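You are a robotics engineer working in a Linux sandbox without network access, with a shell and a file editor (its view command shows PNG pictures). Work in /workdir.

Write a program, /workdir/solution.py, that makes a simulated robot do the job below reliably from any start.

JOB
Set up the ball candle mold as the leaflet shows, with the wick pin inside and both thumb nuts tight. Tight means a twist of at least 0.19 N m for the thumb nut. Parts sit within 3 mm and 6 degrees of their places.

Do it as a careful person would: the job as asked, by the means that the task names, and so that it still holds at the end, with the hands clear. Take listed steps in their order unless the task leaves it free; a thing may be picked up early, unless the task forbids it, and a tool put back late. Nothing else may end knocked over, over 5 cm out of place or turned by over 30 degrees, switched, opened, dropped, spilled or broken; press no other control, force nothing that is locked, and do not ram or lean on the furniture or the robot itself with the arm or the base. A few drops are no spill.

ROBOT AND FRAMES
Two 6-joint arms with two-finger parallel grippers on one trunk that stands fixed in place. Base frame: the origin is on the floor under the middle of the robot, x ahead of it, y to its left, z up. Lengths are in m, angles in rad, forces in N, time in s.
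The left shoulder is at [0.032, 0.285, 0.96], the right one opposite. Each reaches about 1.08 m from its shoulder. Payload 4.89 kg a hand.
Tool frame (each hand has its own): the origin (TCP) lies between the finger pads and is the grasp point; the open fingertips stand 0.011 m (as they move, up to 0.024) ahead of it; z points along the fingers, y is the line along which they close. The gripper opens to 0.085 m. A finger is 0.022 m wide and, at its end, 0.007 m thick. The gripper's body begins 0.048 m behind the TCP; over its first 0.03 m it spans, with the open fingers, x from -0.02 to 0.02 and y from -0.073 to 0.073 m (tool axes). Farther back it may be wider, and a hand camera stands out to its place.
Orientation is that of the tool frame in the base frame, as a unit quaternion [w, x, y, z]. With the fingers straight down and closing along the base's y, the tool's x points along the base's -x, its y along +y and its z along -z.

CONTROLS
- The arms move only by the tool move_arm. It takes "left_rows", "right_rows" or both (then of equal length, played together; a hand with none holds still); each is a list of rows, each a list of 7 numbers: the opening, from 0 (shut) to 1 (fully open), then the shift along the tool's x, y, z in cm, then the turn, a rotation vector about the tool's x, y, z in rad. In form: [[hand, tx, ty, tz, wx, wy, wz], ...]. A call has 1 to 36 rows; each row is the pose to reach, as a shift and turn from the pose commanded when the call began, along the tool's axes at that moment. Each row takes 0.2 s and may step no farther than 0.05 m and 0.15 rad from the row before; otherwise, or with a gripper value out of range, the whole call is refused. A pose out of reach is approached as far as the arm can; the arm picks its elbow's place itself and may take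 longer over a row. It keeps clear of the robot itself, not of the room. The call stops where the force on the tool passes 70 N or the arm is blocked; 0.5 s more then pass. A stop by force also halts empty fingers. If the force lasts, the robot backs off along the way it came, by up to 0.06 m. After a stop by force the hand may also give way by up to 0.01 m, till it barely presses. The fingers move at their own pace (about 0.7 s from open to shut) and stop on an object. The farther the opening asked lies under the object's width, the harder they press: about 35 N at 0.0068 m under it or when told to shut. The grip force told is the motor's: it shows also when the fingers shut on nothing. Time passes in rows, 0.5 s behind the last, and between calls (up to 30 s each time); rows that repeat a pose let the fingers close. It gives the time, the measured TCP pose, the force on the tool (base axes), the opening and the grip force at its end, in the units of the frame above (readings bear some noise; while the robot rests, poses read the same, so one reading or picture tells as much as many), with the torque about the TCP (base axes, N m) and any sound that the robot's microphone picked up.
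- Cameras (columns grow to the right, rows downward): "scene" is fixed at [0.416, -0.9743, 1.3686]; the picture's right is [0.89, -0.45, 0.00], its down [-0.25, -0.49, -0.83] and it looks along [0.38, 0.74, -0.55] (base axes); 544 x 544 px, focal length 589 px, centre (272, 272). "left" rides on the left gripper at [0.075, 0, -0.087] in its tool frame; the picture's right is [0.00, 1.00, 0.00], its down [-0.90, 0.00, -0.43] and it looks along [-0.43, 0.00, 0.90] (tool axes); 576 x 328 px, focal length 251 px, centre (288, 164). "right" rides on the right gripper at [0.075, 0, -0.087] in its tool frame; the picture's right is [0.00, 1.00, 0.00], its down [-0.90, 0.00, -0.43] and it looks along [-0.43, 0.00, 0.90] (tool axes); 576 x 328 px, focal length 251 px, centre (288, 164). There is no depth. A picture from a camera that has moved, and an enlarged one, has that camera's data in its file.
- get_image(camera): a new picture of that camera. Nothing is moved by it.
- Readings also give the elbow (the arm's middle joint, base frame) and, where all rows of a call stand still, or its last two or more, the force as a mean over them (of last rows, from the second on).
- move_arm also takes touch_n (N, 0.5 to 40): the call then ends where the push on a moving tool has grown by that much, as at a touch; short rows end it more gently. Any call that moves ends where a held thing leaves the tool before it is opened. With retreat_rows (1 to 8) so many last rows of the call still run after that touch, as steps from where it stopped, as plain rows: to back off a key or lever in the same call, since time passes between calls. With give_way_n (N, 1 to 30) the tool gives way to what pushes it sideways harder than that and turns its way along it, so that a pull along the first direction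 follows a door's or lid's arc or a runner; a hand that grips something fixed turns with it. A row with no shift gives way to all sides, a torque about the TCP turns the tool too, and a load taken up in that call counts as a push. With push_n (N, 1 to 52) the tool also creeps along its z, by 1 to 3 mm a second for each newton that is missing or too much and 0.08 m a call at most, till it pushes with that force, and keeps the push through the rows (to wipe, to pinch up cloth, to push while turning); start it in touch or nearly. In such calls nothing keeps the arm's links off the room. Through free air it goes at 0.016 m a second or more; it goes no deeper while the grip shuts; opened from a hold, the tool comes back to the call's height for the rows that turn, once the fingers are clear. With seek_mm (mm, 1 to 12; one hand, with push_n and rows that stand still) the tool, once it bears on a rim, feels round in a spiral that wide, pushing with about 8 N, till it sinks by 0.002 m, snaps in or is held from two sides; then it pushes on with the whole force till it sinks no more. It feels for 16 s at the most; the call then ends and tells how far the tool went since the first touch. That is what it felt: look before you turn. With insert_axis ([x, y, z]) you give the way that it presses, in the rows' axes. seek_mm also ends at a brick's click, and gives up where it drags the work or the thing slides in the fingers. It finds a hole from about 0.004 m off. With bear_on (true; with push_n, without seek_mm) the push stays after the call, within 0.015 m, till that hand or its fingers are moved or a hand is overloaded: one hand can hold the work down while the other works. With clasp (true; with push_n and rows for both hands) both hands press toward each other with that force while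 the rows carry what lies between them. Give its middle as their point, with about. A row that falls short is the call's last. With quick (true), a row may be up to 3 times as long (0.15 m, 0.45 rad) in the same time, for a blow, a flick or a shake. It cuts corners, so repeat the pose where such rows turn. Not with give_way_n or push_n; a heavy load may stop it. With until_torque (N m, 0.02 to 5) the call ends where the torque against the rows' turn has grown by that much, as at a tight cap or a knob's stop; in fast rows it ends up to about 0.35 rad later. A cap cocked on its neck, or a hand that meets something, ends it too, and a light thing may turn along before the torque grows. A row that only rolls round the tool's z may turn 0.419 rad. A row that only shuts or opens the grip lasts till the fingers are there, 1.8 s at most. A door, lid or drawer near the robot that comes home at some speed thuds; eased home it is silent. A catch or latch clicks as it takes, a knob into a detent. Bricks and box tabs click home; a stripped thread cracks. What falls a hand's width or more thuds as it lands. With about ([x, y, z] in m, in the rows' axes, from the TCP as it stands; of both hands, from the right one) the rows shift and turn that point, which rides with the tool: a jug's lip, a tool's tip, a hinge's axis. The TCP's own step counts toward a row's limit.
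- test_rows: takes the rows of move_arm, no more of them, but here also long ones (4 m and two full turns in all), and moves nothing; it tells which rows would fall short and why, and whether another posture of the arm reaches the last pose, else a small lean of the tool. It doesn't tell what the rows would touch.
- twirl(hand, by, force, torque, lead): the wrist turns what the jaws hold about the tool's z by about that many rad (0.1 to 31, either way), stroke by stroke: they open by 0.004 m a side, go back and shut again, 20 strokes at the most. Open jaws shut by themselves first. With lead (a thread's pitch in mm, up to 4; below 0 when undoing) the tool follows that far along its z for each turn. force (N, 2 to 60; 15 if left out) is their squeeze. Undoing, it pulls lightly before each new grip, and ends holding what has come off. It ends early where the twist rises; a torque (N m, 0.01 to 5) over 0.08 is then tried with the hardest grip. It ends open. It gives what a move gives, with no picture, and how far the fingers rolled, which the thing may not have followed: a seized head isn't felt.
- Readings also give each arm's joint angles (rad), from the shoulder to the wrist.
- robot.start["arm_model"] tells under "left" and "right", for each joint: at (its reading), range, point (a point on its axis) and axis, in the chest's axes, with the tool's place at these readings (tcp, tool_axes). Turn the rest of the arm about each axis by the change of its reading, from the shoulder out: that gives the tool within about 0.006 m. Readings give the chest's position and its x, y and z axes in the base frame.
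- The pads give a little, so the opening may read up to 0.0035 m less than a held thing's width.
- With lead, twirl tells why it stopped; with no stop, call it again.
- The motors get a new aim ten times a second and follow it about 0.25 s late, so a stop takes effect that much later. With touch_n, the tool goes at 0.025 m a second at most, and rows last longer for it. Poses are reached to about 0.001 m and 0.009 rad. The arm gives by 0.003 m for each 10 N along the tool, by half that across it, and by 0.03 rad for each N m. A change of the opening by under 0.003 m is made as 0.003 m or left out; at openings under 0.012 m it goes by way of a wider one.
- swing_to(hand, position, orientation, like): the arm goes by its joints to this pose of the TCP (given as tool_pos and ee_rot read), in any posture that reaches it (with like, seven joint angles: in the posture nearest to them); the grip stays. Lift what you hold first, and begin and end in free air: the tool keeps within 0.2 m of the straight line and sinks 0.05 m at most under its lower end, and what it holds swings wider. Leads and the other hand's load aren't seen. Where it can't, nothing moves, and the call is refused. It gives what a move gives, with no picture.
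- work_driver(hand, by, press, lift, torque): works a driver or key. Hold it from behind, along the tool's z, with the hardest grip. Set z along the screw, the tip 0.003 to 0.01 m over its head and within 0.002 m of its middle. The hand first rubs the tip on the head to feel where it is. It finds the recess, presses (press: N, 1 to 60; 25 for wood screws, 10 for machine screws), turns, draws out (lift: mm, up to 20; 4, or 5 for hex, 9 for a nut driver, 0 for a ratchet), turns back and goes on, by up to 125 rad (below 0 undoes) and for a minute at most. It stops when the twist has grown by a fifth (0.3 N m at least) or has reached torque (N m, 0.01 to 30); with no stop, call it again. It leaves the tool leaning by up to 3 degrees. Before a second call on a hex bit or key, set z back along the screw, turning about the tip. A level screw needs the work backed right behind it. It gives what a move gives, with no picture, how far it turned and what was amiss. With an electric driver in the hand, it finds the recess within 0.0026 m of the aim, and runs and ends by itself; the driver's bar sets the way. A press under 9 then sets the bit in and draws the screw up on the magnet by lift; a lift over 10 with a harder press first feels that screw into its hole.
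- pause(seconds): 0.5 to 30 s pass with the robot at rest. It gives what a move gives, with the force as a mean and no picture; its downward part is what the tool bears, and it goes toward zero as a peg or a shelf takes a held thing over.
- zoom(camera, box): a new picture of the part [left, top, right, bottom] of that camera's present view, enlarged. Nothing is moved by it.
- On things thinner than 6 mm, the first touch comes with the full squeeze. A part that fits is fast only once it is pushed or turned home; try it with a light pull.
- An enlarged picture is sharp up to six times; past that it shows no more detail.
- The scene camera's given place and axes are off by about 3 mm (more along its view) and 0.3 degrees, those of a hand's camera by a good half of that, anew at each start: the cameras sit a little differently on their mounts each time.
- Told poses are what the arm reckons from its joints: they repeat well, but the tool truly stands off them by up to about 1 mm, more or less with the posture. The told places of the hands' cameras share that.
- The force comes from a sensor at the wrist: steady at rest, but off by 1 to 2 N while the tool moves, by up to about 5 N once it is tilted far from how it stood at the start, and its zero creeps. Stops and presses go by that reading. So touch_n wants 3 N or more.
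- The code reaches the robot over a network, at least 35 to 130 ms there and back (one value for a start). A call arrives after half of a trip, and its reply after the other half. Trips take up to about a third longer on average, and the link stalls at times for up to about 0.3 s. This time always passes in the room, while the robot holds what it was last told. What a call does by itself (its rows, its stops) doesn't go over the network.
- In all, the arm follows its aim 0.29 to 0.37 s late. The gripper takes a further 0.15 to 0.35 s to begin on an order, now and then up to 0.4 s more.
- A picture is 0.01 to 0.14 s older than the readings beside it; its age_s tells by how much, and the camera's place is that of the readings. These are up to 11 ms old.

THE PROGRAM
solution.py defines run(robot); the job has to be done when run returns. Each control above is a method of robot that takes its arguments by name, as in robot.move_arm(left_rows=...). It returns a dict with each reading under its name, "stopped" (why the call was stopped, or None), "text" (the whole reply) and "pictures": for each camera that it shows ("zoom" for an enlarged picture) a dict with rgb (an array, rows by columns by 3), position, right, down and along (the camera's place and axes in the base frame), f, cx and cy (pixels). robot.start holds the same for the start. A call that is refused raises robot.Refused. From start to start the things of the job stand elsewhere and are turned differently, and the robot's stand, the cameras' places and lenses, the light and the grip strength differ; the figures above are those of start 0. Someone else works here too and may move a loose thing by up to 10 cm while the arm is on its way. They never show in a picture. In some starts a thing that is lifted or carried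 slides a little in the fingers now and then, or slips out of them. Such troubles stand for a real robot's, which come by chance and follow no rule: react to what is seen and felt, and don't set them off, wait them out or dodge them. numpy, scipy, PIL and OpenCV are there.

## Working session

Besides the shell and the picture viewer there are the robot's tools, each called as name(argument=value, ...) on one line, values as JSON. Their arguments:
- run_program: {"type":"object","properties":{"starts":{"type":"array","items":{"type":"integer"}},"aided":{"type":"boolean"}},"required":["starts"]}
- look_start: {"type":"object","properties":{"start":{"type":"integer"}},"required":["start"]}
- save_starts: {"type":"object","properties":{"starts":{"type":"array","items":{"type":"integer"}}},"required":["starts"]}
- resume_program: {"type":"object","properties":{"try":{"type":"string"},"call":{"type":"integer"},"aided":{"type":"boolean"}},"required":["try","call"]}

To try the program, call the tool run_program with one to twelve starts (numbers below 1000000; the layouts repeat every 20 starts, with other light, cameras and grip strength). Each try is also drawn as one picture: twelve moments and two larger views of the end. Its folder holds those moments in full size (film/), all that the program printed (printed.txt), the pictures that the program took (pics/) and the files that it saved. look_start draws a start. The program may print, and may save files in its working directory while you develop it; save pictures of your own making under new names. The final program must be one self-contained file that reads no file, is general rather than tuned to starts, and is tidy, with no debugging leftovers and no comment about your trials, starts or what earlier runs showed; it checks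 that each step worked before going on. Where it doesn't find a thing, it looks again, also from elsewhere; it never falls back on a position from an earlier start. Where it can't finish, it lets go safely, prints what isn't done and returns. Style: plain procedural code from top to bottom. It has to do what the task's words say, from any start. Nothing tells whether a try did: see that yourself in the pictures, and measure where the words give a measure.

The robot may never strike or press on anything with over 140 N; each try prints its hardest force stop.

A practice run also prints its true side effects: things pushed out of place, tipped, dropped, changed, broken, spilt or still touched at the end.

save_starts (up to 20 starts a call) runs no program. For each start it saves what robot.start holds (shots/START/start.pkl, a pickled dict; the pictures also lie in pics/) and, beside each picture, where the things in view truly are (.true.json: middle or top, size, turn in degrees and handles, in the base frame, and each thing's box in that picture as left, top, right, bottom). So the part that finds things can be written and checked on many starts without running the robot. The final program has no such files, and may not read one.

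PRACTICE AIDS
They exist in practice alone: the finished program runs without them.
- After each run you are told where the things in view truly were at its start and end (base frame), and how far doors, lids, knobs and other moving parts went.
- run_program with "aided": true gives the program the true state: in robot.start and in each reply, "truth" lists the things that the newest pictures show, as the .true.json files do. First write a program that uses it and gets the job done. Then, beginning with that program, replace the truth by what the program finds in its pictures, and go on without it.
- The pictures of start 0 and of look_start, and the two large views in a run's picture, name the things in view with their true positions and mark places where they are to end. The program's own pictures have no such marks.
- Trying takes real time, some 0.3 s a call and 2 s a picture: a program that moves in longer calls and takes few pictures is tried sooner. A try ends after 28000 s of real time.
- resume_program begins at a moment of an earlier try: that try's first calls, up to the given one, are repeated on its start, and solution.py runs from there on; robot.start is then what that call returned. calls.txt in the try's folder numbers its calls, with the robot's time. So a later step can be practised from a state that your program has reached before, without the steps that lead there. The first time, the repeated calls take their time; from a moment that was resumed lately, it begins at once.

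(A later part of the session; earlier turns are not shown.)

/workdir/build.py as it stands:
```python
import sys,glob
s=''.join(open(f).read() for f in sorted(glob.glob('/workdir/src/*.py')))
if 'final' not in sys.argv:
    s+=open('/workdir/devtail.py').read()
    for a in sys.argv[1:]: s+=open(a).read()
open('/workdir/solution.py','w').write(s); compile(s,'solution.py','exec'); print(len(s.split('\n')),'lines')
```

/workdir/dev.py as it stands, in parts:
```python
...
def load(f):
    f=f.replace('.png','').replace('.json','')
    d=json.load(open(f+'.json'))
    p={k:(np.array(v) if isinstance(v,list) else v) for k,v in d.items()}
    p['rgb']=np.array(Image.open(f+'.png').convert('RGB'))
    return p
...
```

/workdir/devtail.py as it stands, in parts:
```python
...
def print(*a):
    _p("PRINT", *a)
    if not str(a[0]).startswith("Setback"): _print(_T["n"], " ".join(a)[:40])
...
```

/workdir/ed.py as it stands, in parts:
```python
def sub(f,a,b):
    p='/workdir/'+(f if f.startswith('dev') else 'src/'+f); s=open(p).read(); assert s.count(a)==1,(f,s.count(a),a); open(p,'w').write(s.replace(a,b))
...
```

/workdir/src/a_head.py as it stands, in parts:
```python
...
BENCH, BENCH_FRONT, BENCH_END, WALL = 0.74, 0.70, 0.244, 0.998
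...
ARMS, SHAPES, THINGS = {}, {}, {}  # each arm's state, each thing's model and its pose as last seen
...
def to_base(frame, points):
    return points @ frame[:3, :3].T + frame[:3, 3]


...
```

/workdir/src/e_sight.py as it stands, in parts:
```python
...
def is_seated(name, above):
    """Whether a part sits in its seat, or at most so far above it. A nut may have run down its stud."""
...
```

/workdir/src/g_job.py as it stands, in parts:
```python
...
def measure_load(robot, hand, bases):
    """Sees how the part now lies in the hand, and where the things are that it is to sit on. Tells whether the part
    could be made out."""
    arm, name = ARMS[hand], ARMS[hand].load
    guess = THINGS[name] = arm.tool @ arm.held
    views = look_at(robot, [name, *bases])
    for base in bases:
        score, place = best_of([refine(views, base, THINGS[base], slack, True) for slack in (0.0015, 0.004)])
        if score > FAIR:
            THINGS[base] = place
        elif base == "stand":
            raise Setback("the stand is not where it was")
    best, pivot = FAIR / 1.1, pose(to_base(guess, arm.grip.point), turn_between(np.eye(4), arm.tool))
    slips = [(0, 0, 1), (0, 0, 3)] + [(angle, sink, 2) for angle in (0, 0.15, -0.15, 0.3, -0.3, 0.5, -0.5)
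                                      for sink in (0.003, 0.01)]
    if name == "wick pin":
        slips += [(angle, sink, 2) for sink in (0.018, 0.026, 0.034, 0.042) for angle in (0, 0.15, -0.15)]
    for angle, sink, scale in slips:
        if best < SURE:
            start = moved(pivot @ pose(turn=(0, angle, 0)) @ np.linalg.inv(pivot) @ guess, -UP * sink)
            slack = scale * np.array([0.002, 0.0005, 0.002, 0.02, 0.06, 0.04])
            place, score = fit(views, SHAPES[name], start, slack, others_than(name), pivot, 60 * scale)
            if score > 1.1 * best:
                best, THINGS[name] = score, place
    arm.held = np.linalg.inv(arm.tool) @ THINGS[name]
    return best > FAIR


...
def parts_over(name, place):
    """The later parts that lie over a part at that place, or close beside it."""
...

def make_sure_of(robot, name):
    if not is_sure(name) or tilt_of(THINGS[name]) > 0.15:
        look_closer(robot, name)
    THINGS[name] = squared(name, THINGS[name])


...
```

```bash
cd /workdir; cp -r src old/src_ctx_c; cat ed.py; cat v.sh; cat s.sh; python - <<'E'
from ed import *
sub('src/g_job.py','''            if score > 1.1 * best:
                best''','''            if score > 1.1 * best and to_base(place, SHAPES[name].skin)[:, 2].min() > BENCH - 0.003:
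                best''')
E
grep -n "BENCH - 0.003" src/g_job.py
```

```text
def sub(f,a,b):
    p='/workdir/'+(f if f.startswith('dev') else 'src/'+f); s=open(p).read(); assert s.count(a)==1,(f,s.count(a),a); open(p,'w').write(s.replace(a,b))
def between(f,a,b,new):
    p='/workdir/'+(f if f.startswith('dev') else 'src/'+f); s=open(p).read(); i=s.index(a); j=s.index(b,i) if b else len(s); open(p,'w').write(s[:i]+new+s[j:])
#!/bin/bash
# condensed log: v.sh run [from] [to]
awk -v a=${2:-0} -v b=${3:-99999} '/^\[[0-9]+ /{n=substr($1,2)+0} {if(n>=a&&n<=b) print}' runs/$1/out.txt | grep -v -E "  search" | sed -e 's/  */ /g' -e 's/stopped in row \([0-9]*\) ([a-z]* hand): the force on the tool.*/touch \1/' | cut -c1-260
#!/bin/bash
# very short log: s.sh run-prefix
for d in runs/$1*; do echo "== $d $(tail -1 $d/out.txt | cut -c1-90)"; grep -E "PRINT Setback|PRINT [a-z]|LOST|!\(|Traceback|Error|left the tool" $d/out.txt | sed -e 's/  */ /g' | cut -c1-${2:-200} | head -${3:-12}; doneTraceback (most recent call last):
  File "<stdin>", line 2, in <module>
  File "/workdir/ed.py", line 2, in sub
    p='/workdir/'+(f if f.startswith('dev') else 'src/'+f); s=open(p).read(); assert s.count(a)==1,(f,s.count(a),a); open(p,'w').write(s.replace(a,b))
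                                                              ~~~~^^^
FileNotFoundError: [Errno 2] No such file or directory: '/workdir/src/src/g_job.py'
```

```bash
cd /workdir; python - <<'E'
from ed import *
sub('g_job.py','''            if score > 1.1 * best:
                best''','''            if score > 1.1 * best and to_base(place, SHAPES[name].skin)[:, 2].min() > BENCH - 0.003:
                best''')
sub('g_job.py','''        make_sure_of(robot, name)
        in_way = parts_over(name, THINGS[name])
''','''        make_sure_of(robot, name)
        if is_seated(name, 0.002):
            return
        in_way = parts_over(name, THINGS[name])
''')
E
python build.py
```

```text
1695 lines
```

run_program(starts=[57,58,59,60,61,62,63,64,65,66,67,68], aided=true)

```text
start 57: the program did not end by itself; ended at 561 s after 291 calls; force stops 0; side effects: none; picture: runs/021_start57/film.png
truly, at the start (base frame, m): mold stand middle [0.858, -0.025, 0.771], turned -119.0 degrees; lower mold half middle [0.798, 0.148, 0.757], turned -92.0 degrees; wick pin middle [0.863, -0.161, 0.799], turned -89.0 degrees; red gasket middle [0.856, -0.239, 0.755], turned 1.0 degrees; domed mold half middle [0.899, 0.162, 0.761], turned -92.0 degrees; yellow pouring cup middle [0.915, -0.16, 0.762], turned -89.0 degrees; thumb nut middle [0.822, -0.161, 0.758], turned -89.0 degrees; thumb nut middle [0.78, -0.162, 0.758], turned -89.0 degrees; wick bar middle [0.628, 0.314, 0.746], turned 0.0 degrees; wick bar middle [0.628, 0.361, 0.746], turned 0.0 degrees; wick bar middle [0.628, 0.408, 0.746], turned 0.0 degrees; wick bar middle [0.628, 0.455, 0.746], turned 0.0 degrees; red wick stopper middle [0.683, 0.525, 0.746], turned -90.0 degrees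; red wick stopper middle [0.733, 0.525, 0.746], turned -90.0 degrees; leaflet middle [0.836, -0.536, 0.873], turned -91.0 degrees; parts board middle [0.856, -0.209, 0.748], turned -89.0 degrees
truly, at the end (base frame, m): mold stand middle [0.835, -0.034, 0.771], turned -107.0 degrees; lower mold half middle [0.835, -0.035, 0.771], turned -106.0 degrees; wick pin middle [0.835, -0.035, 0.811], turned -90.0 degrees; red gasket middle [0.835, -0.034, 0.79], turned 74.0 degrees; domed mold half middle [0.835, -0.034, 0.812], turned -106.0 degrees; yellow pouring cup middle [0.915, -0.16, 0.762], turned -89.0 degrees; thumb nut middle [0.82, -0.087, 0.814], turned 163.0 degrees; thumb nut middle [0.851, 0.019, 0.809], turned -25.0 degrees; parts board middle [0.856, -0.209, 0.748], turned -89.0 degrees; wick bar middle [0.628, 0.314, 0.746], turned 0.0 degrees; wick bar middle [0.628, 0.361, 0.746], turned 0.0 degrees; leaflet middle [0.836, -0.536, 0.873], turned -91.0 degrees

start 58: the program ran to its end; ended at 1070 s after 395 calls; force stops 0; side effects: none; picture: runs/021_start58/film.png
truly, at the start (base frame, m): mold stand middle [0.821, -0.036, 0.771], turned -75.0 degrees; lower mold half middle [0.773, 0.165, 0.757], turned -88.0 degrees; wick pin middle [0.869, -0.169, 0.799], turned -91.0 degrees; red gasket middle [0.86, -0.247, 0.755], turned -1.0 degrees; domed mold half middle [0.92, 0.158, 0.761], turned -81.0 degrees; yellow pouring cup middle [0.921, -0.17, 0.762], turned -91.0 degrees; thumb nut middle [0.828, -0.168, 0.758], turned -91.0 degrees; thumb nut middle [0.786, -0.168, 0.758], turned -91.0 degrees; wick bar middle [0.628, 0.314, 0.746], turned 0.0 degrees; wick bar middle [0.628, 0.361, 0.746], turned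 0.0 degrees; wick bar middle [0.628, 0.408, 0.746], turned 0.0 degrees; wick bar middle [0.628, 0.455, 0.746], turned 0.0 degrees; red wick stopper middle [0.683, 0.525, 0.746], turned -90.0 degrees; red wick stopper middle [0.733, 0.525, 0.746], turned -90.0 degrees; leaflet middle [0.839, -0.522, 0.873], turned -90.0 degrees; parts board middle [0.86, -0.217, 0.748], turned -91.0 degrees
truly, at the end (base frame, m): mold stand middle [0.819, -0.037, 0.771], turned -76.0 degrees; lower mold half middle [0.819, -0.038, 0.771], turned -76.0 degrees; wick pin middle [0.819, -0.038, 0.811], turned -69.0 degrees; red gasket middle [0.819, -0.037, 0.79], turned 104.0 degrees; domed mold half middle [0.819, -0.037, 0.812], turned -76.0 degrees; yellow pouring cup middle [0.819, -0.037, 0.843], turned -111.0 degrees; thumb nut middle [0.833, -0.09, 0.808], turned -87.0 degrees; thumb nut middle [0.806, 0.016, 0.808], turned -76.0 degrees; wick bar middle [0.628, 0.314, 0.746], turned 0.0 degrees; wick bar middle [0.628, 0.361, 0.746], turned 0.0 degrees; parts board middle [0.86, -0.217, 0.748], turned -91.0 degrees; wick bar middle [0.628, 0.408, 0.746], turned 0.0 degrees; wick bar middle [0.628, 0.455, 0.746], turned 0.0 degrees; leaflet middle [0.839, -0.522, 0.873], turned -90.0 degrees; red wick stopper middle [0.683, 0.525, 0.746], turned -90.0 degrees; red wick stopper middle [0.733, 0.525, 0.746], turned -90.0 degrees
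395 The mold is set up.
real 2281s

start 59: the program ran to its end; ended at 1428 s after 648 calls; force stops 0; side effects: mold pin on the floor; picture: runs/021_start59/film.png
truly, at the start (base frame, m): mold stand middle [0.844, -0.023, 0.771], turned -89.0 degrees; lower mold half middle [0.788, 0.152, 0.757], turned -100.0 degrees; wick pin middle [0.86, -0.165, 0.799], turned -90.0 degrees; red gasket middle [0.852, -0.243, 0.755], turned 0.0 degrees; domed mold half middle [0.935, 0.144, 0.761], turned -92.0 degrees; yellow pouring cup middle [0.912, -0.165, 0.762], turned -90.0 degrees; thumb nut middle [0.819, -0.165, 0.758], turned -90.0 degrees; thumb nut middle [0.777, -0.165, 0.758], turned -90.0 degrees; wick bar middle [0.628, 0.314, 0.746], turned 0.0 degrees; wick bar middle [0.628, 0.361, 0.746], turned 0.0 degrees; wick bar middle [0.628, 0.408, 0.746], turned 0.0 degrees; wick bar middle [0.628, 0.455, 0.746], turned 0.0 degrees; red wick stopper middle [0.683, 0.525, 0.746], turned -90.0 degrees; leaflet middle [0.839, -0.523, 0.873], turned -93.0 degrees; red wick stopper middle [0.733, 0.525, 0.746], turned -90.0 degrees; parts board middle [0.852, -0.213, 0.748], turned -90.0 degrees
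truly, at the end (base frame, m): mold stand middle [0.845, -0.021, 0.771], turned -88.0 degrees; lower mold half middle [0.845, -0.021, 0.771], turned 92.0 degrees; wick pin middle [0.428, -0.36, 0.004], turned -26.0 degrees; red gasket middle [0.749, -0.04, 0.741], turned -68.0 degrees; domed mold half middle [0.935, 0.144, 0.761], turned -92.0 degrees; yellow pouring cup middle [0.912, -0.165, 0.762], turned -90.0 degrees; thumb nut middle [0.819, -0.165, 0.758], turned -90.0 degrees; thumb nut middle [0.777, -0.165, 0.758], turned -90.0 degrees; wick bar middle [0.628, 0.314, 0.746], turned 0.0 degrees; wick bar middle [0.628, 0.361, 0.746], turned 0.0 degrees; parts board middle [0.852, -0.213, 0.748], turned -90.0 degrees; wick bar middle [0.628, 0.408, 0.746], turned 0.0 degrees; wick bar middle [0.628, 0.455, 0.746], turned 0.0 degrees; leaflet middle [0.839, -0.523, 0.873], turned -93.0 degrees; red wick stopper middle [0.683, 0.525, 0.746], turned -90.0 degrees; red wick stopper middle [0.733, 0.525, 0.746], turned -90.0 degrees
648 Not done: placing the wick pin, placing 
real 2565s

start 60: the program ran to its end; ended at 2388 s after 645 calls; force stops 0; side effects: none; picture: runs/021_start60/film.png
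truly, at the start (base frame, m): mold stand middle [0.839, -0.018, 0.771], turned -83.0 degrees; lower mold half middle [0.77, 0.153, 0.757], turned -82.0 degrees; wick pin middle [0.874, -0.172, 0.799], turned -90.0 degrees; red gasket middle [0.866, -0.25, 0.755], turned 0.0 degrees; domed mold half middle [0.89, 0.155, 0.761], turned -91.0 degrees; yellow pouring cup middle [0.926, -0.172, 0.762], turned -90.0 degrees; thumb nut middle [0.833, -0.172, 0.758], turned -90.0 degrees; thumb nut middle [0.791, -0.171, 0.758], turned -90.0 degrees; wick bar middle [0.628, 0.314, 0.746], turned 0.0 degrees; wick bar middle [0.628, 0.361, 0.746], turned 0.0 degrees; wick bar middle [0.628, 0.408, 0.746], turned 0.0 degrees; wick bar middle [0.628, 0.455, 0.746], turned 0.0 degrees; parts board middle [0.866, -0.22, 0.748], turned -90.0 degrees; red wick stopper middle [0.683, 0.525, 0.746], turned -90.0 degrees; red wick stopper middle [0.733, 0.525, 0.746], turned -90.0 degrees; leaflet middle [0.869, -0.527, 0.873], turned -94.0 degrees
truly, at the end (base frame, m): mold stand middle [0.838, -0.018, 0.771], turned -83.0 degrees; lower mold half middle [0.838, -0.018, 0.771], turned -83.0 degrees; wick pin middle [0.838, -0.019, 0.811], turned -49.0 degrees; red gasket middle [0.838, -0.018, 0.79], turned 96.0 degrees; domed mold half middle [0.839, -0.018, 0.812], turned -83.0 degrees; yellow pouring cup middle [0.926, -0.172, 0.762], turned -90.0 degrees; thumb nut middle [0.844, -0.072, 0.808], turned -102.0 degrees; thumb nut middle [0.832, 0.037, 0.808], turned -36.0 degrees; parts board middle [0.866, -0.22, 0.748], turned -90.0 degrees; wick bar middle [0.628, 0.314, 0.746], turned 0.0 degrees; wick bar middle [0.628, 0.361, 0.746], turned 0.0 degrees; wick bar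 middle [0.628, 0.408, 0.746], turned 0.0 degrees; wick bar middle [0.628, 0.455, 0.746], turned 0.0 degrees; red wick stopper middle [0.683, 0.525, 0.746], turned -90.0 degrees; red wick stopper middle [0.733, 0.525, 0.746], turned -90.0 degrees
Spy(robot))
         ~~~~~^^^^^^^^^^^^^
  File "solution.py", line 1575, in run
    loose = loose[1:] + ([] if tighten(robot, loose[0]) else loose[:1])
                               ~~~~~~~^^^^^^^^^^^^^^^^^
  File "solution.py", line 1537, in tighten
    reply = note(robot.twirl(hand=way.hand, by=18, lead=1.0, torque=TWIST))
                 ~~~~~~~~~~~^^^^^^^^^^^^^^^^^^^^^^^^^^^^^^^^^^^^^^^^^^^^^^
  File "solution.py", line 1618, in f
    if _tm.time() - _T["t0"] > _CAP: raise RuntimeError("time cap")
                                     ^^^^^^^^^^^^^^^^^^^^^^^^^^^^^^
RuntimeError: time cap

real 4555s

start 61: the program ran to its end; ended at 856 s after 395 calls; force stops 0; side effects: none; picture: runs/021_start61/film.png
truly, at the start (base frame, m): mold stand middle [0.813, -0.027, 0.771], turned -77.0 degrees; lower mold half middle [0.765, 0.141, 0.757], turned -89.0 degrees; wick pin middle [0.865, -0.154, 0.799], turned -89.0 degrees; red gasket middle [0.858, -0.232, 0.755], turned 1.0 degrees; domed mold half middle [0.919, 0.146, 0.761], turned -75.0 degrees; yellow pouring cup middle [0.917, -0.153, 0.762], turned -89.0 degrees; thumb nut middle [0.824, -0.154, 0.758], turned -89.0 degrees; thumb nut middle [0.782, -0.155, 0.758], turned -89.0 degrees; leaflet middle [0.84, -0.516, 0.873], turned -91.0 degrees; wick bar middle [0.628, 0.314, 0.746], turned 0.0 degrees; wick bar middle [0.628, 0.361, 0.746], turned 0.0 degrees; parts board middle [0.857, -0.202, 0.748], turned -89.0 degrees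; wick bar middle [0.628, 0.408, 0.746], turned 0.0 degrees; wick bar middle [0.628, 0.455, 0.746], turned 0.0 degrees
truly, at the end (base frame, m): mold stand middle [0.813, -0.027, 0.771], turned -77.0 degrees; lower mold half middle [0.813, -0.028, 0.771], turned -77.0 degrees; wick pin middle [0.813, -0.028, 0.811], turned -76.0 degrees; red gasket middle [0.813, -0.027, 0.79], turned 103.0 degrees; domed mold half middle [0.814, -0.028, 0.812], turned -77.0 degrees; yellow pouring cup middle [0.814, -0.028, 0.843], turned -105.0 degrees; thumb nut middle [0.825, -0.081, 0.808], turned -95.0 degrees; thumb nut middle [0.801, 0.026, 0.808], turned -85.0 degrees; wick bar middle [0.628, 0.314, 0.746], turned 0.0 degrees; wick bar middle [0.628, 0.361, 0.746], turned 0.0 degrees; parts board middle [0.857, -0.203, 0.748], turned -89.0 degrees; wick bar middle [0.628, 0.408, 0.746], turned 0.0 degrees; wick bar middle [0.628, 0.455, 0.746], turned 0.0 degrees; leaflet middle [0.84, -0.516, 0.873], turned -91.0 degrees; red wick stopper middle [0.683, 0.525, 0.746], turned -90.0 degrees; red wick stopper middle [0.733, 0.525, 0.746], turned -90.0 degrees
395 The mold is set up.
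real 1889s

start 62: the program ran to its end; ended at 892 s after 368 calls; force stops 0; side effects: none; picture: runs/021_start62/film.png
truly, at the start (base frame, m): mold stand middle [0.852, -0.015, 0.771], turned -97.0 degrees; lower mold half middle [0.784, 0.158, 0.757], turned -86.0 degrees; wick pin middle [0.885, -0.157, 0.799], turned -90.0 degrees; red gasket middle [0.877, -0.235, 0.755], turned 0.0 degrees; domed mold half middle [0.911, 0.159, 0.761], turned -99.0 degrees; yellow pouring cup middle [0.937, -0.157, 0.762], turned -90.0 degrees; thumb nut middle [0.844, -0.157, 0.758], turned -90.0 degrees; thumb nut middle [0.802, -0.157, 0.758], turned -90.0 degrees; wick bar middle [0.628, 0.314, 0.746], turned 0.0 degrees; wick bar middle [0.628, 0.361, 0.746], turned 0.0 degrees; wick bar middle [0.628, 0.408, 0.746], turned 0.0 degrees; leaflet middle [0.845, -0.516, 0.873], turned -89.0 degrees; wick bar middle [0.628, 0.455, 0.746], turned 0.0 degrees; parts board middle [0.877, -0.205, 0.748], turned -90.0 degrees; red wick stopper middle [0.683, 0.525, 0.746], turned -90.0 degrees; red wick stopper middle [0.733, 0.525, 0.746], turned -90.0 degrees
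truly, at the end (base frame, m): mold stand middle [0.842, -0.02, 0.771], turned -90.0 degrees; lower mold half middle [0.841, -0.021, 0.771], turned -90.0 degrees; wick pin middle [0.842, -0.021, 0.811], turned -68.0 degrees; red gasket middle [0.841, -0.02, 0.79], turned 90.0 degrees; domed mold half middle [0.842, -0.02, 0.812], turned -90.0 degrees; yellow pouring cup middle [0.842, -0.02, 0.843], turned -74.0 degrees; thumb nut middle [0.842, -0.075, 0.808], turned -111.0 degrees; thumb nut middle [0.841, 0.035, 0.808], turned -85.0 degrees; wick bar middle [0.628, 0.314, 0.746], turned 0.0 degrees; wick bar middle [0.628, 0.361, 0.746], turned 0.0 degrees; wick bar middle [0.628, 0.408, 0.746], turned 0.0 degrees; parts board middle [0.877, -0.205, 0.748], turned -90.0 degrees; wick bar middle [0.628, 0.455, 0.746], turned 0.0 degrees; leaflet middle [0.845, -0.516, 0.873], turned -89.0 degrees; red wick stopper middle [0.683, 0.525, 0.746], turned -90.0 degrees; red wick stopper middle [0.733, 0.525, 0.746], turned -90.0 degrees
368 The mold is set up.
real 1954s

start 63: the program ran to its end; ended at 819 s after 355 calls; force stops 0; side effects: none; picture: runs/021_start63/film.png
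truly, at the start (base frame, m): mold stand middle [0.817, -0.045, 0.771], turned -92.0 degrees; lower mold half middle [0.787, 0.134, 0.757], turned -102.0 degrees; wick pin middle [0.821, -0.173, 0.799], turned -89.0 degrees; red gasket middle [0.814, -0.252, 0.755], turned 1.0 degrees; domed mold half middle [0.939, 0.137, 0.761], turned -90.0 degrees; yellow pouring cup middle [0.873, -0.173, 0.762], turned -89.0 degrees; thumb nut middle [0.78, -0.174, 0.758], turned -89.0 degrees; thumb nut middle [0.738, -0.175, 0.758], turned -89.0 degrees; wick bar middle [0.628, 0.314, 0.746], turned 0.0 degrees; wick bar middle [0.628, 0.361, 0.746], turned 0.0 degrees; wick bar middle [0.628, 0.408, 0.746], turned 0.0 degrees; wick bar middle [0.628, 0.455, 0.746], turned 0.0 degrees; red wick stopper middle [0.683, 0.525, 0.746], turned -90.0 degrees; red wick stopper middle [0.733, 0.525, 0.746], turned -90.0 degrees; parts board middle [0.814, -0.222, 0.748], turned -89.0 degrees; leaflet middle [0.877, -0.528, 0.873], turned -90.0 degrees
truly, at the end (base frame, m): mold stand middle [0.816, -0.045, 0.771], turned -92.0 degrees; lower mold half middle [0.816, -0.044, 0.771], turned -92.0 degrees; wick pin middle [0.816, -0.044, 0.811], turned -100.0 degrees; red gasket middle [0.817, -0.044, 0.79], turned 88.0 degrees; domed mold half middle [0.817, -0.045, 0.812], turned -92.0 degrees; yellow pouring cup middle [0.817, -0.044, 0.843], turned -83.0 degrees; thumb nut middle [0.815, -0.1, 0.808], turned -60.0 degrees; thumb nut middle [0.818, 0.01, 0.808], turned -63.0 degrees; wick bar middle [0.628, 0.314, 0.746], turned 0.0 degrees; parts board middle [0.814, -0.222, 0.748], turned -89.0 degrees; wick bar middle [0.628, 0.361, 0.746], turned 0.0 degrees; wick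 bar middle [0.628, 0.408, 0.746], turned 0.0 degrees; wick bar middle [0.628, 0.455, 0.746], turned 0.0 degrees; leaflet middle [0.877, -0.528, 0.873], turned -90.0 degrees; red wick stopper middle [0.683, 0.525, 0.746], turned -90.0 degrees; red wick stopper middle [0.733, 0.525, 0.746], turned -90.0 degrees
355 The mold is set up.
real 1923s

start 64: the program ran to its end; ended at 907 s after 368 calls; force stops 0; side effects: none; picture: runs/021_start64/film.png
truly, at the start (base frame, m): mold stand middle [0.874, -0.036, 0.771], turned -74.0 degrees; lower mold half middle [0.784, 0.161, 0.757], turned -84.0 degrees; wick pin middle [0.86, -0.165, 0.799], turned -90.0 degrees; red gasket middle [0.852, -0.243, 0.755], turned 0.0 degrees; domed mold half middle [0.889, 0.15, 0.761], turned -89.0 degrees; yellow pouring cup middle [0.912, -0.165, 0.762], turned -90.0 degrees; thumb nut middle [0.819, -0.165, 0.758], turned -90.0 degrees; thumb nut middle [0.777, -0.165, 0.758], turned -90.0 degrees; wick bar middle [0.628, 0.314, 0.746], turned 0.0 degrees; wick bar middle [0.628, 0.361, 0.746], turned 0.0 degrees; wick bar middle [0.628, 0.408, 0.746], turned 0.0 degrees; leaflet middle [0.852, -0.525, 0.873], turned -85.0 degrees; parts board middle [0.852, -0.213, 0.748], turned -90.0 degrees; wick bar middle [0.628, 0.455, 0.746], turned 0.0 degrees; red wick stopper middle [0.683, 0.525, 0.746], turned -90.0 degrees; red wick stopper middle [0.733, 0.525, 0.746], turned -90.0 degrees
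truly, at the end (base frame, m): mold stand middle [0.862, -0.034, 0.771], turned -71.0 degrees; lower mold half middle [0.861, -0.033, 0.771], turned -71.0 degrees; wick pin middle [0.862, -0.033, 0.811], turned -57.0 degrees; red gasket middle [0.861, -0.034, 0.79], turned -71.0 degrees; domed mold half middle [0.862, -0.034, 0.812], turned -71.0 degrees; yellow pouring cup middle [0.862, -0.035, 0.843], turned -95.0 degrees; thumb nut middle [0.88, -0.086, 0.808], turned -133.0 degrees; thumb nut middle [0.844, 0.018, 0.808], turned -89.0 degrees; wick bar middle [0.628, 0.314, 0.746], turned 0.0 degrees; wick bar middle [0.628, 0.361, 0.746], turned 0.0 degrees; parts board middle [0.852, -0.213, 0.748], turned -90.0 degrees; wick bar middle [0.628, 0.408, 0.746], turned 0.0 degrees; wick bar middle [0.628, 0.455, 0.746], turned 0.0 degrees; leaflet middle [0.852, -0.525, 0.873], turned -85.0 degrees; red wick stopper middle [0.683, 0.525, 0.746], turned -90.0 degrees; red wick stopper middle [0.733, 0.525, 0.746], turned -90.0 degrees
368 The mold is set up.
real 1960s

start 65: the simulator could not run this start; take another

start 66: the program ran to its end; ended at 957 s after 384 calls; force stops 0; side effects: none; picture: runs/021_start66/film.png
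truly, at the start (base frame, m): mold stand middle [0.806, -0.04, 0.771], turned -87.0 degrees; lower mold half middle [0.783, 0.125, 0.757], turned -100.0 degrees; wick pin middle [0.835, -0.159, 0.799], turned -90.0 degrees; red gasket middle [0.827, -0.237, 0.755], turned 0.0 degrees; domed mold half middle [0.912, 0.148, 0.761], turned -87.0 degrees; yellow pouring cup middle [0.887, -0.16, 0.762], turned -90.0 degrees; thumb nut middle [0.794, -0.159, 0.758], turned -90.0 degrees; thumb nut middle [0.752, -0.159, 0.758], turned -90.0 degrees; wick bar middle [0.628, 0.314, 0.746], turned 0.0 degrees; wick bar middle [0.628, 0.361, 0.746], turned 0.0 degrees; wick bar middle [0.628, 0.408, 0.746], turned 0.0 degrees; wick bar middle [0.628, 0.455, 0.746], turned 0.0 degrees; leaflet middle [0.846, -0.522, 0.873], turned -94.0 degrees; parts board middle [0.827, -0.208, 0.748], turned -90.0 degrees; red wick stopper middle [0.683, 0.525, 0.746], turned -90.0 degrees
truly, at the end (base frame, m): mold stand middle [0.805, -0.04, 0.771], turned -86.0 degrees; lower mold half middle [0.806, -0.041, 0.771], turned -86.0 degrees; wick pin middle [0.806, -0.041, 0.811], turned -126.0 degrees; red gasket middle [0.805, -0.04, 0.79], turned 93.0 degrees; domed mold half middle [0.806, -0.04, 0.812], turned -87.0 degrees; yellow pouring cup middle [0.806, -0.04, 0.843], turned -94.0 degrees; thumb nut middle [0.809, -0.095, 0.808], turned -79.0 degrees; thumb nut middle [0.802, 0.015, 0.808], turned -114.0 degrees; wick bar middle [0.628, 0.314, 0.746], turned 0.0 degrees; wick bar middle [0.628, 0.361, 0.746], turned 0.0 degrees; parts board middle [0.827, -0.208, 0.748], turned -90.0 degrees; wick bar middle [0.628, 0.408, 0.746], turned 0.0 degrees; wick bar middle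 [0.628, 0.455, 0.746], turned 0.0 degrees; leaflet middle [0.846, -0.522, 0.873], turned -94.0 degrees; red wick stopper middle [0.683, 0.525, 0.746], turned -90.0 degrees; red wick stopper middle [0.733, 0.525, 0.746], turned -90.0 degrees
384 The mold is set up.
real 2124s

start 67: the program ran to its end; ended at 2361 s after 560 calls; force stops 0; side effects: none; picture: runs/021_start67/film.png
truly, at the start (base frame, m): mold stand middle [0.89, -0.031, 0.771], turned -118.0 degrees; lower mold half middle [0.777, 0.163, 0.757], turned -93.0 degrees; wick pin middle [0.86, -0.165, 0.799], turned -90.0 degrees; red gasket middle [0.852, -0.243, 0.755], turned 0.0 degrees; domed mold half middle [0.909, 0.152, 0.761], turned -107.0 degrees; yellow pouring cup middle [0.912, -0.165, 0.762], turned -90.0 degrees; thumb nut middle [0.819, -0.165, 0.758], turned -90.0 degrees; thumb nut middle [0.777, -0.165, 0.758], turned -90.0 degrees; wick bar middle [0.628, 0.314, 0.746], turned 0.0 degrees; wick bar middle [0.628, 0.361, 0.746], turned 0.0 degrees; wick bar middle [0.628, 0.408, 0.746], turned 0.0 degrees; wick bar middle [0.628, 0.455, 0.746], turned 0.0 degrees; leaflet middle [0.862, -0.518, 0.873], turned -92.0 degrees; parts board middle [0.852, -0.213, 0.748], turned -90.0 degrees
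truly, at the end (base frame, m): mold stand middle [0.824, -0.023, 0.771], turned -107.0 degrees; lower mold half middle [0.824, -0.022, 0.771], turned -107.0 degrees; wick pin middle [0.825, -0.022, 0.811], turned -157.0 degrees; red gasket middle [0.824, -0.024, 0.79], turned -107.0 degrees; domed mold half middle [0.824, -0.023, 0.812], turned -107.0 degrees; yellow pouring cup middle [0.912, -0.165, 0.762], turned -90.0 degrees; thumb nut middle [0.809, -0.075, 0.808], turned -135.0 degrees; thumb nut middle [0.84, 0.03, 0.808], turned -104.0 degrees; parts board middle [0.852, -0.213, 0.748], turned -90.0 degrees; wick bar middle [0.628, 0.314, 0.746], turned 0.0 degrees; wick bar middle [0.628, 0.361, 0.746], turned 0.0 degrees; wick bar middle [0.628, 0.408, 0.746], turned 0.0 degrees; wick bar middle [0.628, 0.455, 0.746], turned 0.0 degrees; leaflet middle [0.862, -0.518, 0.873], turned -92.0 degrees; red wick stopper middle [0.683, 0.525, 0.746], turned -90.0 degrees; red wick stopper middle [0.733, 0.525, 0.746], turned -90.0 degrees
^^^^^^
  File "solution.py", line 710, in travel
    if follow(robot, hand, path[1:]) or apart(arm.tool, path[-1])[0] > 0.01:
       ~~~~~~^^^^^^^^^^^^^^^^^^^^^^^
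  File "solution.py", line 633, in follow
    stopped = note(robot.move_arm(**{hand + "_rows": np.round(rows, 5).tolist()}, **options))["stopped"]
                   ~~~~~~~~~~~~~~^^^^^^^^^^^^^^^^^^^^^^^^^^^^^^^^^^^^^^^^^^^^^^^^^^^^^^^^^^^
  File "solution.py", line 1618, in f
    if _tm.time() - _T["t0"] > _CAP: raise RuntimeError("time cap")
                                     ^^^^^^^^^^^^^^^^^^^^^^^^^^^^^^
RuntimeError: time cap

real 4564s

start 68: the program ran to its end; ended at 1018 s after 403 calls; force stops 0; side effects: none; picture: runs/021_start68/film.png
truly, at the start (base frame, m): mold stand middle [0.849, -0.015, 0.771], turned -83.0 degrees; lower mold half middle [0.763, 0.16, 0.757], turned -91.0 degrees; wick pin middle [0.844, -0.14, 0.799], turned -89.0 degrees; red gasket middle [0.837, -0.218, 0.755], turned 1.0 degrees; domed mold half middle [0.913, 0.158, 0.761], turned -90.0 degrees; yellow pouring cup middle [0.896, -0.14, 0.762], turned -89.0 degrees; thumb nut middle [0.803, -0.141, 0.758], turned -89.0 degrees; thumb nut middle [0.761, -0.141, 0.758], turned -89.0 degrees; parts board middle [0.837, -0.189, 0.748], turned -89.0 degrees; wick bar middle [0.628, 0.314, 0.746], turned 0.0 degrees; wick bar middle [0.628, 0.361, 0.746], turned 0.0 degrees; leaflet middle [0.838, -0.526, 0.873], turned -90.0 degrees; wick bar middle [0.628, 0.408, 0.746], turned 0.0 degrees; wick bar middle [0.628, 0.455, 0.746], turned 0.0 degrees
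truly, at the end (base frame, m): mold stand middle [0.844, -0.011, 0.771], turned -83.0 degrees; lower mold half middle [0.843, -0.011, 0.771], turned 97.0 degrees; wick pin middle [0.843, -0.011, 0.811], turned -118.0 degrees; red gasket middle [0.844, -0.011, 0.79], turned 97.0 degrees; domed mold half middle [0.843, -0.011, 0.812], turned -83.0 degrees; yellow pouring cup middle [0.843, -0.01, 0.843], turned -36.0 degrees; thumb nut middle [0.85, -0.066, 0.808], turned -98.0 degrees; thumb nut middle [0.837, 0.044, 0.808], turned -115.0 degrees; wick bar middle [0.628, 0.314, 0.746], turned 0.0 degrees; wick bar middle [0.628, 0.361, 0.746], turned 0.0 degrees; parts board middle [0.837, -0.189, 0.748], turned -89.0 degrees; wick bar middle [0.628, 0.408, 0.746], turned 0.0 degrees; wick bar middle [0.628, 0.455, 0.746], turned 0.0 degrees; leaflet middle [0.838, -0.526, 0.873], turned -90.0 degrees; red wick stopper middle [0.683, 0.525, 0.746], turned -90.0 degrees; red wick stopper middle [0.733, 0.525, 0.746], turned -90.0 degrees
403 The mold is set up.
real 2172s
```

```bash
cd /workdir; ls runs | tail -14; echo; tail -5 runs/021_start57/out.txt | cut -c1-250; cat runs/021_start57/printed.txt | tail -5; tail -4 runs/021_start57/calls.txt | cut -c1-250; ls -la runs/021_start57; free -m
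```

```text
020_start55
020_start56
021_start57
021_start58
021_start59
021_start60
021_start61
021_start62
021_start63
021_start64
021_start65
021_start66
021_start67
021_start68

[280 412] SURVEY lwgdfn 2s B76 C68 N63 S70 F63
[280 412] PLAN first nut left 1.33 [ 0.  0. 21.]  tool (851 18 840.8 y163 t180) end (851 18 840.8 y163 t180) 0s
[284 420]   refine first nut 0.56 (850 18 801.4 y73 t0) err [-0.5 -0.8  0.4] y-0 T0
[289 425]   refine first nut 0.62 (850 18 801.6 y73 t0) err [-0.6 -0.9  0.6] y-0 T0
[290 492]     twirl left F [-0.3, 0.3, 0.3] M [-0.03, -0.06, -0.01] w 0.0377 17.994  
288 425.2 s zoom
289 425.3 s zoom
290 492.2 s twirl
291 561.5 s twirl
total 1184
drwxr-xr-x  4 agent agent    4096 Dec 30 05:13 .
drwxr-xr-x 93 agent agent    4096 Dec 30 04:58 ..
-rw-r--r--  1 agent agent    5375 Jan  1  1970 calls.txt
drwxr-xr-x  2 agent agent    4096 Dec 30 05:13 film
-rw-r--r--  1 agent agent 1070975 Jan  1  1970 film.png
-rw-r--r--  1 agent agent    8235 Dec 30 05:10 out.txt
drwxr-xr-x  2 agent agent   12288 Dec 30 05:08 pics
-rw-r--r--  1 agent agent       0 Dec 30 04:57 printed.txt
-rw-r--r--  1 agent agent   91962 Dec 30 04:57 solution.py
               total        used        free      shared  buff/cache   available
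Mem:            3987         310        3754          13          93        3677
Swap:              0           0           0
```

```bash
cd /workdir; grep -E "twirl|Setback" runs/021_start60/out.txt | sed -e 's/  */ /g' | cut -c1-230 | head -40; echo; grep -E "twirl|Setback" runs/021_start67/out.txt | sed -e 's/  */ /g' | cut -c1-230 | head -40
```

```text
[204 284] PRINT Setback: the first nut has slipped out of the fingers
[243 365] PRINT Setback: the first nut lies badly in the hand
[354 548] PRINT Setback: the second nut lies badly in the hand
[406 702] twirl left F [-0.2, 0.8, 0.2] M [-0.13, -0.05, 0.01] w 0.0372 17.994 
[407 765] twirl left F [-0.4, -0.2, 0.1] M [0.04, -0.07, 0.0] w 0.0364 15.882 
[408 843] twirl left F [-0.5, 0.1, -0.6] M [-0.02, -0.08, 0.0] w 0.0364 3.491 the twist at the wrist rose to the torque asked for 
[426 935] twirl right F [0.2, 1.3, -0.2] M [-0.19, 0.04, 0.0] w 0.0372 17.994 
[427 999] twirl right F [0.1, 1.1, -0.3] M [-0.16, 0.03, 0.0] w 0.0372 15.882 
[428 1052] twirl right F [-0.3, 0.8, 0.3] M [-0.12, -0.02, 0.0] w 0.0364 8.116 the twist at the wrist rose to the torque asked for 
[446 1140] twirl left F [-0.5, -0.2, -0.6] M [0.02, -0.08, 0.01] w 0.0376 8.744 
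[447 1178] twirl left F [-0.4, -0.5, -0.3] M [0.05, -0.05, 0.0] w 0.0368 3.822 the twist at the wrist rose to the torque asked for 
[463 1243] twirl right F [0.3, 0.7, 0.3] M [-0.1, 0.06, 0.0] w 0.0384 7.697 the twist at the wrist rose to the torque asked for 
[480 1306] twirl left F [-0.1, -0.4, 0.1] M [0.06, -0.01, 0.01] w 0.0376 3.002 the twist at the wrist rose to the torque asked for 
[496 1398] twirl right F [-0.3, 0.6, -0.1] M [-0.09, -0.03, 0.0] w 0.0384 14.469 the twist at the wrist rose to the torque asked for 
[513 1460] twirl left F [-0.5, -0.5, 0.0] M [0.06, -0.07, 0.01] w 0.0376 3.316 the twist at the wrist rose to the torque asked for 
[529 1552] twirl right F [0.2, 0.9, -0.4] M [-0.13, 0.05, -0.01] w 0.0368 15.9 
[530 1620] twirl right F [0.7, 0.6, -0.6] M [-0.08, 0.12, -0.01] w 0.0376 12.566 
[531 1686] twirl right F [0.7, 0.0, -0.2] M [0.0, 0.12, 0.0] w 0.0376 15.708 
[532 1726] twirl right F [0.3, -0.2, -0.1] M [0.03, 0.06, -0.01] w 0.0372 4.992 the twist at the wrist rose to the torque asked for 
[548 1821] twirl left F [-0.5, -0.4, 0.0] M [0.05, -0.06, 0.0] w 0.0376 8.133 
[549 1908] twirl left F [-0.8, -0.5, -0.8] M [0.07, -0.12, -0.01] w 0.0368 6.039 
[550 1947] twirl left F [-0.4, -0.5, -0.2] M [0.06, -0.06, 0.0] w 0.0376 5.533 the twist at the wrist rose to the torque asked for 
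[571 2004] twirl right F [-0.1, 0.4, 0.1] M [-0.05, 0.02, 0.0] w 0.0372 3.613 the twist at the wrist rose to the torque asked for 
[591 2077] twirl left F [-0.5, -0.5, -0.4] M [0.06, -0.07, 0.0] w 0.0376 3.211 the twist at the wrist rose to the torque asked for 
[609 2130] twirl right F [0.8, -0.2, 0.4] M [0.04, 0.13, -0.02] w 0.0372 3.613 the twist at the wrist rose to the torque asked for 
[627 2221] twirl left F [-0.4, -0.4, -0.8] M [0.04, -0.07, 0.01] w 0.0384 12.043 
[628 2295] twirl left F [-0.4, -0.5, -0.3] M [0.05, -0.08, 0.0] w 0.0364 10.018 the twist at the wrist rose to the torque asked for 
[645 2388] twirl right F [1.3, -0.7, 0.4] M [0.11, 0.21, -0.02] w 0.0372 15.9 
 reply = note(robot.twirl(hand=way.hand, by=18, lead=1.0, torque=TWIST))

[187 279] PRINT Setback: the wick pin has slipped out of the fingers
[394 741] twirl left F [0.2, -0.3, -0.5] M [0.05, 0.02, 0.02] w 0.0378 17.977 
[395 805] twirl left F [0.7, -0.6, 0.0] M [0.09, 0.1, 0.01] w 0.0371 15.708 
[396 872] twirl left F [0.4, 0.0, -0.1] M [-0.01, 0.04, 0.01] w 0.0365 3.822 the twist at the wrist rose to the torque asked for 
[413 963] twirl right F [0.4, -0.3, -0.2] M [0.04, 0.05, 0.01] w 0.0371 17.994 
[414 1027] twirl right F [0.9, 0.3, 0.1] M [-0.03, 0.12, 0.03] w 0.0371 16.232 
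[415 1099] twirl right F [-0.1, -0.2, -0.5] M [0.04, -0.02, 0.03] w 0.0365 9.809 the twist at the wrist rose to the torque asked for 
[433 1142] twirl left F [0.2, 0.2, -0.3] M [-0.03, 0.03, 0.01] w 0.0378 0.82 the twist at the wrist rose to the torque asked for 
[449 1227] twirl right F [0.2, 0.1, 0.8] M [0.0, 0.03, 0.01] w 0.0371 15.184 
[450 1292] twirl right F [0.3, 0.3, 0.0] M [-0.05, 0.06, 0.02] w 0.0381 9.442 
[451 1330] twirl right F [0.4, -0.6, -0.3] M [0.11, 0.07, 0.0] w 0.0378 3.613 the twist at the wrist rose to the torque asked for 
[469 1396] twirl right F [-0.3, 0.0, -0.3] M [0.01, -0.06, 0.01] w 0.0378 3.91 the twist at the wrist rose to the torque asked for 
[486 1484] twirl right F [0.8, -0.8, -0.1] M [0.13, 0.13, 0.01] w 0.0371 7.575 
[487 1548] twirl right F [0.1, -0.4, 0.3] M [0.1, 0.02, -0.01] w 0.0368 6.72 
[488 1614] twirl right F [1.4, -0.7, 0.2] M [0.14, 0.22, 0.0] w 0.0371 13.631 
[489 1673] twirl right F [0.0, -0.1, 0.4] M [0.07, 0.02, 0.01] w 0.0384 4.835 the twist at the wrist rose to the torque asked for 
[505 1756] twirl right F [0.1, 0.3, -0.4] M [0.0, 0.05, -0.01] w 0.0368 15.184 
[506 1834] twirl right F [0.0, 0.1, 0.2] M [0.02, 0.01, 0.02] w 0.0378 14.382 the twist at the wrist rose to the torque asked for 
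[522 1918] twirl right F [0.0, 0.4, -0.9] M [-0.02, 0.03, 0.02] w 0.0378 15.708 
[523 1985] twirl right F [0.3, -0.1, -0.6] M [0.04, 0.07, 0.01] w 0.0371 10.42 
[524 2033] twirl right F [1.4, 0.7, -0.2] M [-0.07, 0.21, 0.04] w 0.0381 3.892 the twist at the wrist rose to the torque asked for 
[542 2099] twirl right F [0.9, -0.5, -1.0] M [0.1, 0.13, 0.03] w 0.0378 4.625 the twist at the wrist rose to the torque asked for 
[557 2188] twirl right F [0.2, 0.4, -0.1] M [-0.04, 0.03, 0.03] w 0.0368 15.202 
[558 2256] twirl right F [0.3, -0.5, 0.7] M [0.1, 0.05, 0.01] w 0.0378 15.708 
[559 2322] twirl right F [1.1, -0.5, -0.5] M [0.1, 0.16, 0.04] w 0.0371 10.42 
[560 2361] twirl right F [1.1, 0.3, 0.0] M [-0.01, 0.15, 0.02] w 0.0378 4.014 the twist at the wrist rose to the torque asked for 
```

```bash
cd /workdir; python - <<'E'
import pickle
for R in ['021_start60','021_start67','021_start58','021_start63']:
    L=pickle.load(open(f'runs/{R}/log2.pkl','rb'))
    print('==',R)
    k=0
    for e in L:
        if e[0]=='call' and e[2]=='twirl':
            k+=1
            if k>11: break
            r=e[4]; h=e[3]['hand']
            t=r['text']
            extra=[l for l in t.split('\n') if not any(l.startswith(x) for x in ('left_','right_','chest','t:'))]
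            print(e[1],r['t'],h,r.get(h+'_gripper_force'),' | '.join(extra)[:330])
E
for s in 58 61 62 63 64 66 68; do echo $s $(grep twirl runs/021_start$s/out.txt | sed -e 's/.*twirl \(.\).* w [0-9.]* /\1/' -e 's/the twist at the wrist rose to the torque asked for/T/' | tr '\n' ' '); done
```

```text
== 021_start60
406 702.3 left 0.0 fingers rolled: 17.994 | strokes: 7
407 765.3 left 0.1 fingers rolled: 15.882 | strokes: 6
408 843.4 left 0.0 fingers rolled: 3.491 | strokes: 6 | stopped: the twist at the wrist rose to the torque asked for
426 935.4 right 0.1 fingers rolled: 17.994 | strokes: 7
427 999.1 right 0.0 fingers rolled: 15.882 | strokes: 6
428 1051.8 right 0.0 fingers rolled: 8.116 | strokes: 5 | stopped: the twist at the wrist rose to the torque asked for
446 1139.9 left 0.0 fingers rolled: 8.744 | strokes: 8
447 1178.1 left 0.1 fingers rolled: 3.822 | strokes: 4 | stopped: the twist at the wrist rose to the torque asked for
463 1242.9 right 0.0 fingers rolled: 7.697 | strokes: 5 | stopped: the twist at the wrist rose to the torque asked for
480 1305.9 left 0.0 fingers rolled: 3.002 | strokes: 5 | stopped: the twist at the wrist rose to the torque asked for
496 1398.3 right 0.0 fingers rolled: 14.469 | strokes: 7 | stopped: the twist at the wrist rose to the torque asked for
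== 021_start67
394 740.9 left 0.0 fingers rolled: 17.977 | strokes: 7
395 805.0 left 0.1 fingers rolled: 15.708 | strokes: 6
396 871.8 left 0.2 fingers rolled: 3.822 | strokes: 4 | stopped: the twist at the wrist rose to the torque asked for
413 962.7 right 0.1 fingers rolled: 17.994 | strokes: 7
414 1026.6 right 0.1 fingers rolled: 16.232 | strokes: 6
415 1099.3 right 0.0 fingers rolled: 9.809 | strokes: 7 | stopped: the twist at the wrist rose to the torque asked for
433 1142.3 left 0.1 fingers rolled: 0.82 | strokes: 2 | stopped: the twist at the wrist rose to the torque asked for
449 1227.2 right 0.0 fingers rolled: 15.184 | strokes: 6
450 1291.9 right 0.1 fingers rolled: 9.442 | strokes: 7
451 1330.2 right 0.0 fingers rolled: 3.613 | strokes: 4 | stopped: the twist at the wrist rose to the torque asked for
469 1395.7 right 0.0 fingers rolled: 3.91 | strokes: 5 | stopped: the twist at the wrist rose to the torque asked for
== 021_start58
262 453.8 left 0.0 head pan, tilt: [0.093, 0.815] | fingers rolled: 17.994 | strokes: 7
263 524.6 left 0.0 head pan, tilt: [0.093, 0.815] | fingers rolled: 16.581 | strokes: 6
264 564.8 left 0.0 head pan, tilt: [0.093, 0.815] | fingers rolled: 4.66 | strokes: 4 | stopped: the twist at the wrist rose to the torque asked for
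279 652.8 right 0.0 head pan, tilt: [0.093, 0.815] | fingers rolled: 17.994 | strokes: 7
280 719.0 right 0.0 head pan, tilt: [0.093, 0.815] | fingers rolled: 16.057 | strokes: 6
281 747.6 right 0.1 head pan, tilt: [0.093, 0.815] | fingers rolled: 2.548 | strokes: 3 | stopped: the twist at the wrist rose to the torque asked for
297 785.9 left 0.1 head pan, tilt: [0.093, 0.815] | fingers rolled: 0.14 | strokes: 2 | stopped: the twist at the wrist rose to the torque asked for
315 891.2 right 0.0 head pan, tilt: [0.093, 0.815] | fingers rolled: 13.299 | strokes: 9 | stopped: the twist at the wrist rose to the torque asked for
333 960.5 right 0.0 head pan, tilt: [0.093, 0.815] | fingers rolled: 5.445 | strokes: 6 | stopped: the twist at the wrist rose to the torque asked for
354 1004.6 right 0.1 head pan, tilt: [0.093, 0.815] | fingers rolled: 0.0 | strokes: 2 | stopped: the twist at the wrist rose to the torque asked for
== 021_start63
258 428.2 left 0.0 fingers rolled: 17.994 | strokes: 7
259 492.9 left 0.0 fingers rolled: 16.057 | strokes: 6
260 518.4 left 0.0 fingers rolled: 2.234 | strokes: 3 | stopped: the twist at the wrist rose to the torque asked for
276 602.1 right 0.0 fingers rolled: 17.994 | strokes: 7
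277 663.8 right 0.1 fingers rolled: 16.232 | strokes: 6
278 687.7 right 0.1 fingers rolled: 1.449 | strokes: 3 | stopped: the twist at the wrist rose to the torque asked for
297 723.0 left 0.1 fingers rolled: 0.297 | strokes: 2 | stopped: the twist at the wrist rose to the torque asked for
312 754.8 right 0.0 fingers rolled: 0.297 | strokes: 2 | stopped: the twist at the wrist rose to the torque asked for
58 l17.994 l16.581 l4.66 T r17.994 r16.057 r2.548 T l0.14 T r13.299 T r5.445 T r0.0 T
61 l17.994 l16.581 l1.449 T r17.994 r16.057 r1.449 T l0.0 T r0.017 T
62 l17.994 l16.057 l2.147 T r17.994 r15.708 r2.269 T l0.332 T r0.0 T
63 l17.994 l16.057 l2.234 T r17.994 r16.232 r1.449 T l0.297 T r0.297 T
64 l17.994 l16.232 l1.379 T r17.994 r16.057 r2.164 T l0.332 T r0.14 T
66 l17.994 l15.882 l2.217 T r17.994 r15.882 r2.217 T l0.279 T r3.857 T r3.718 T r0.017 T
68 l17.977 l15.708 l2.147 T r17.994 r15.882 r2.147 T l0.332 T r0.017 T
```

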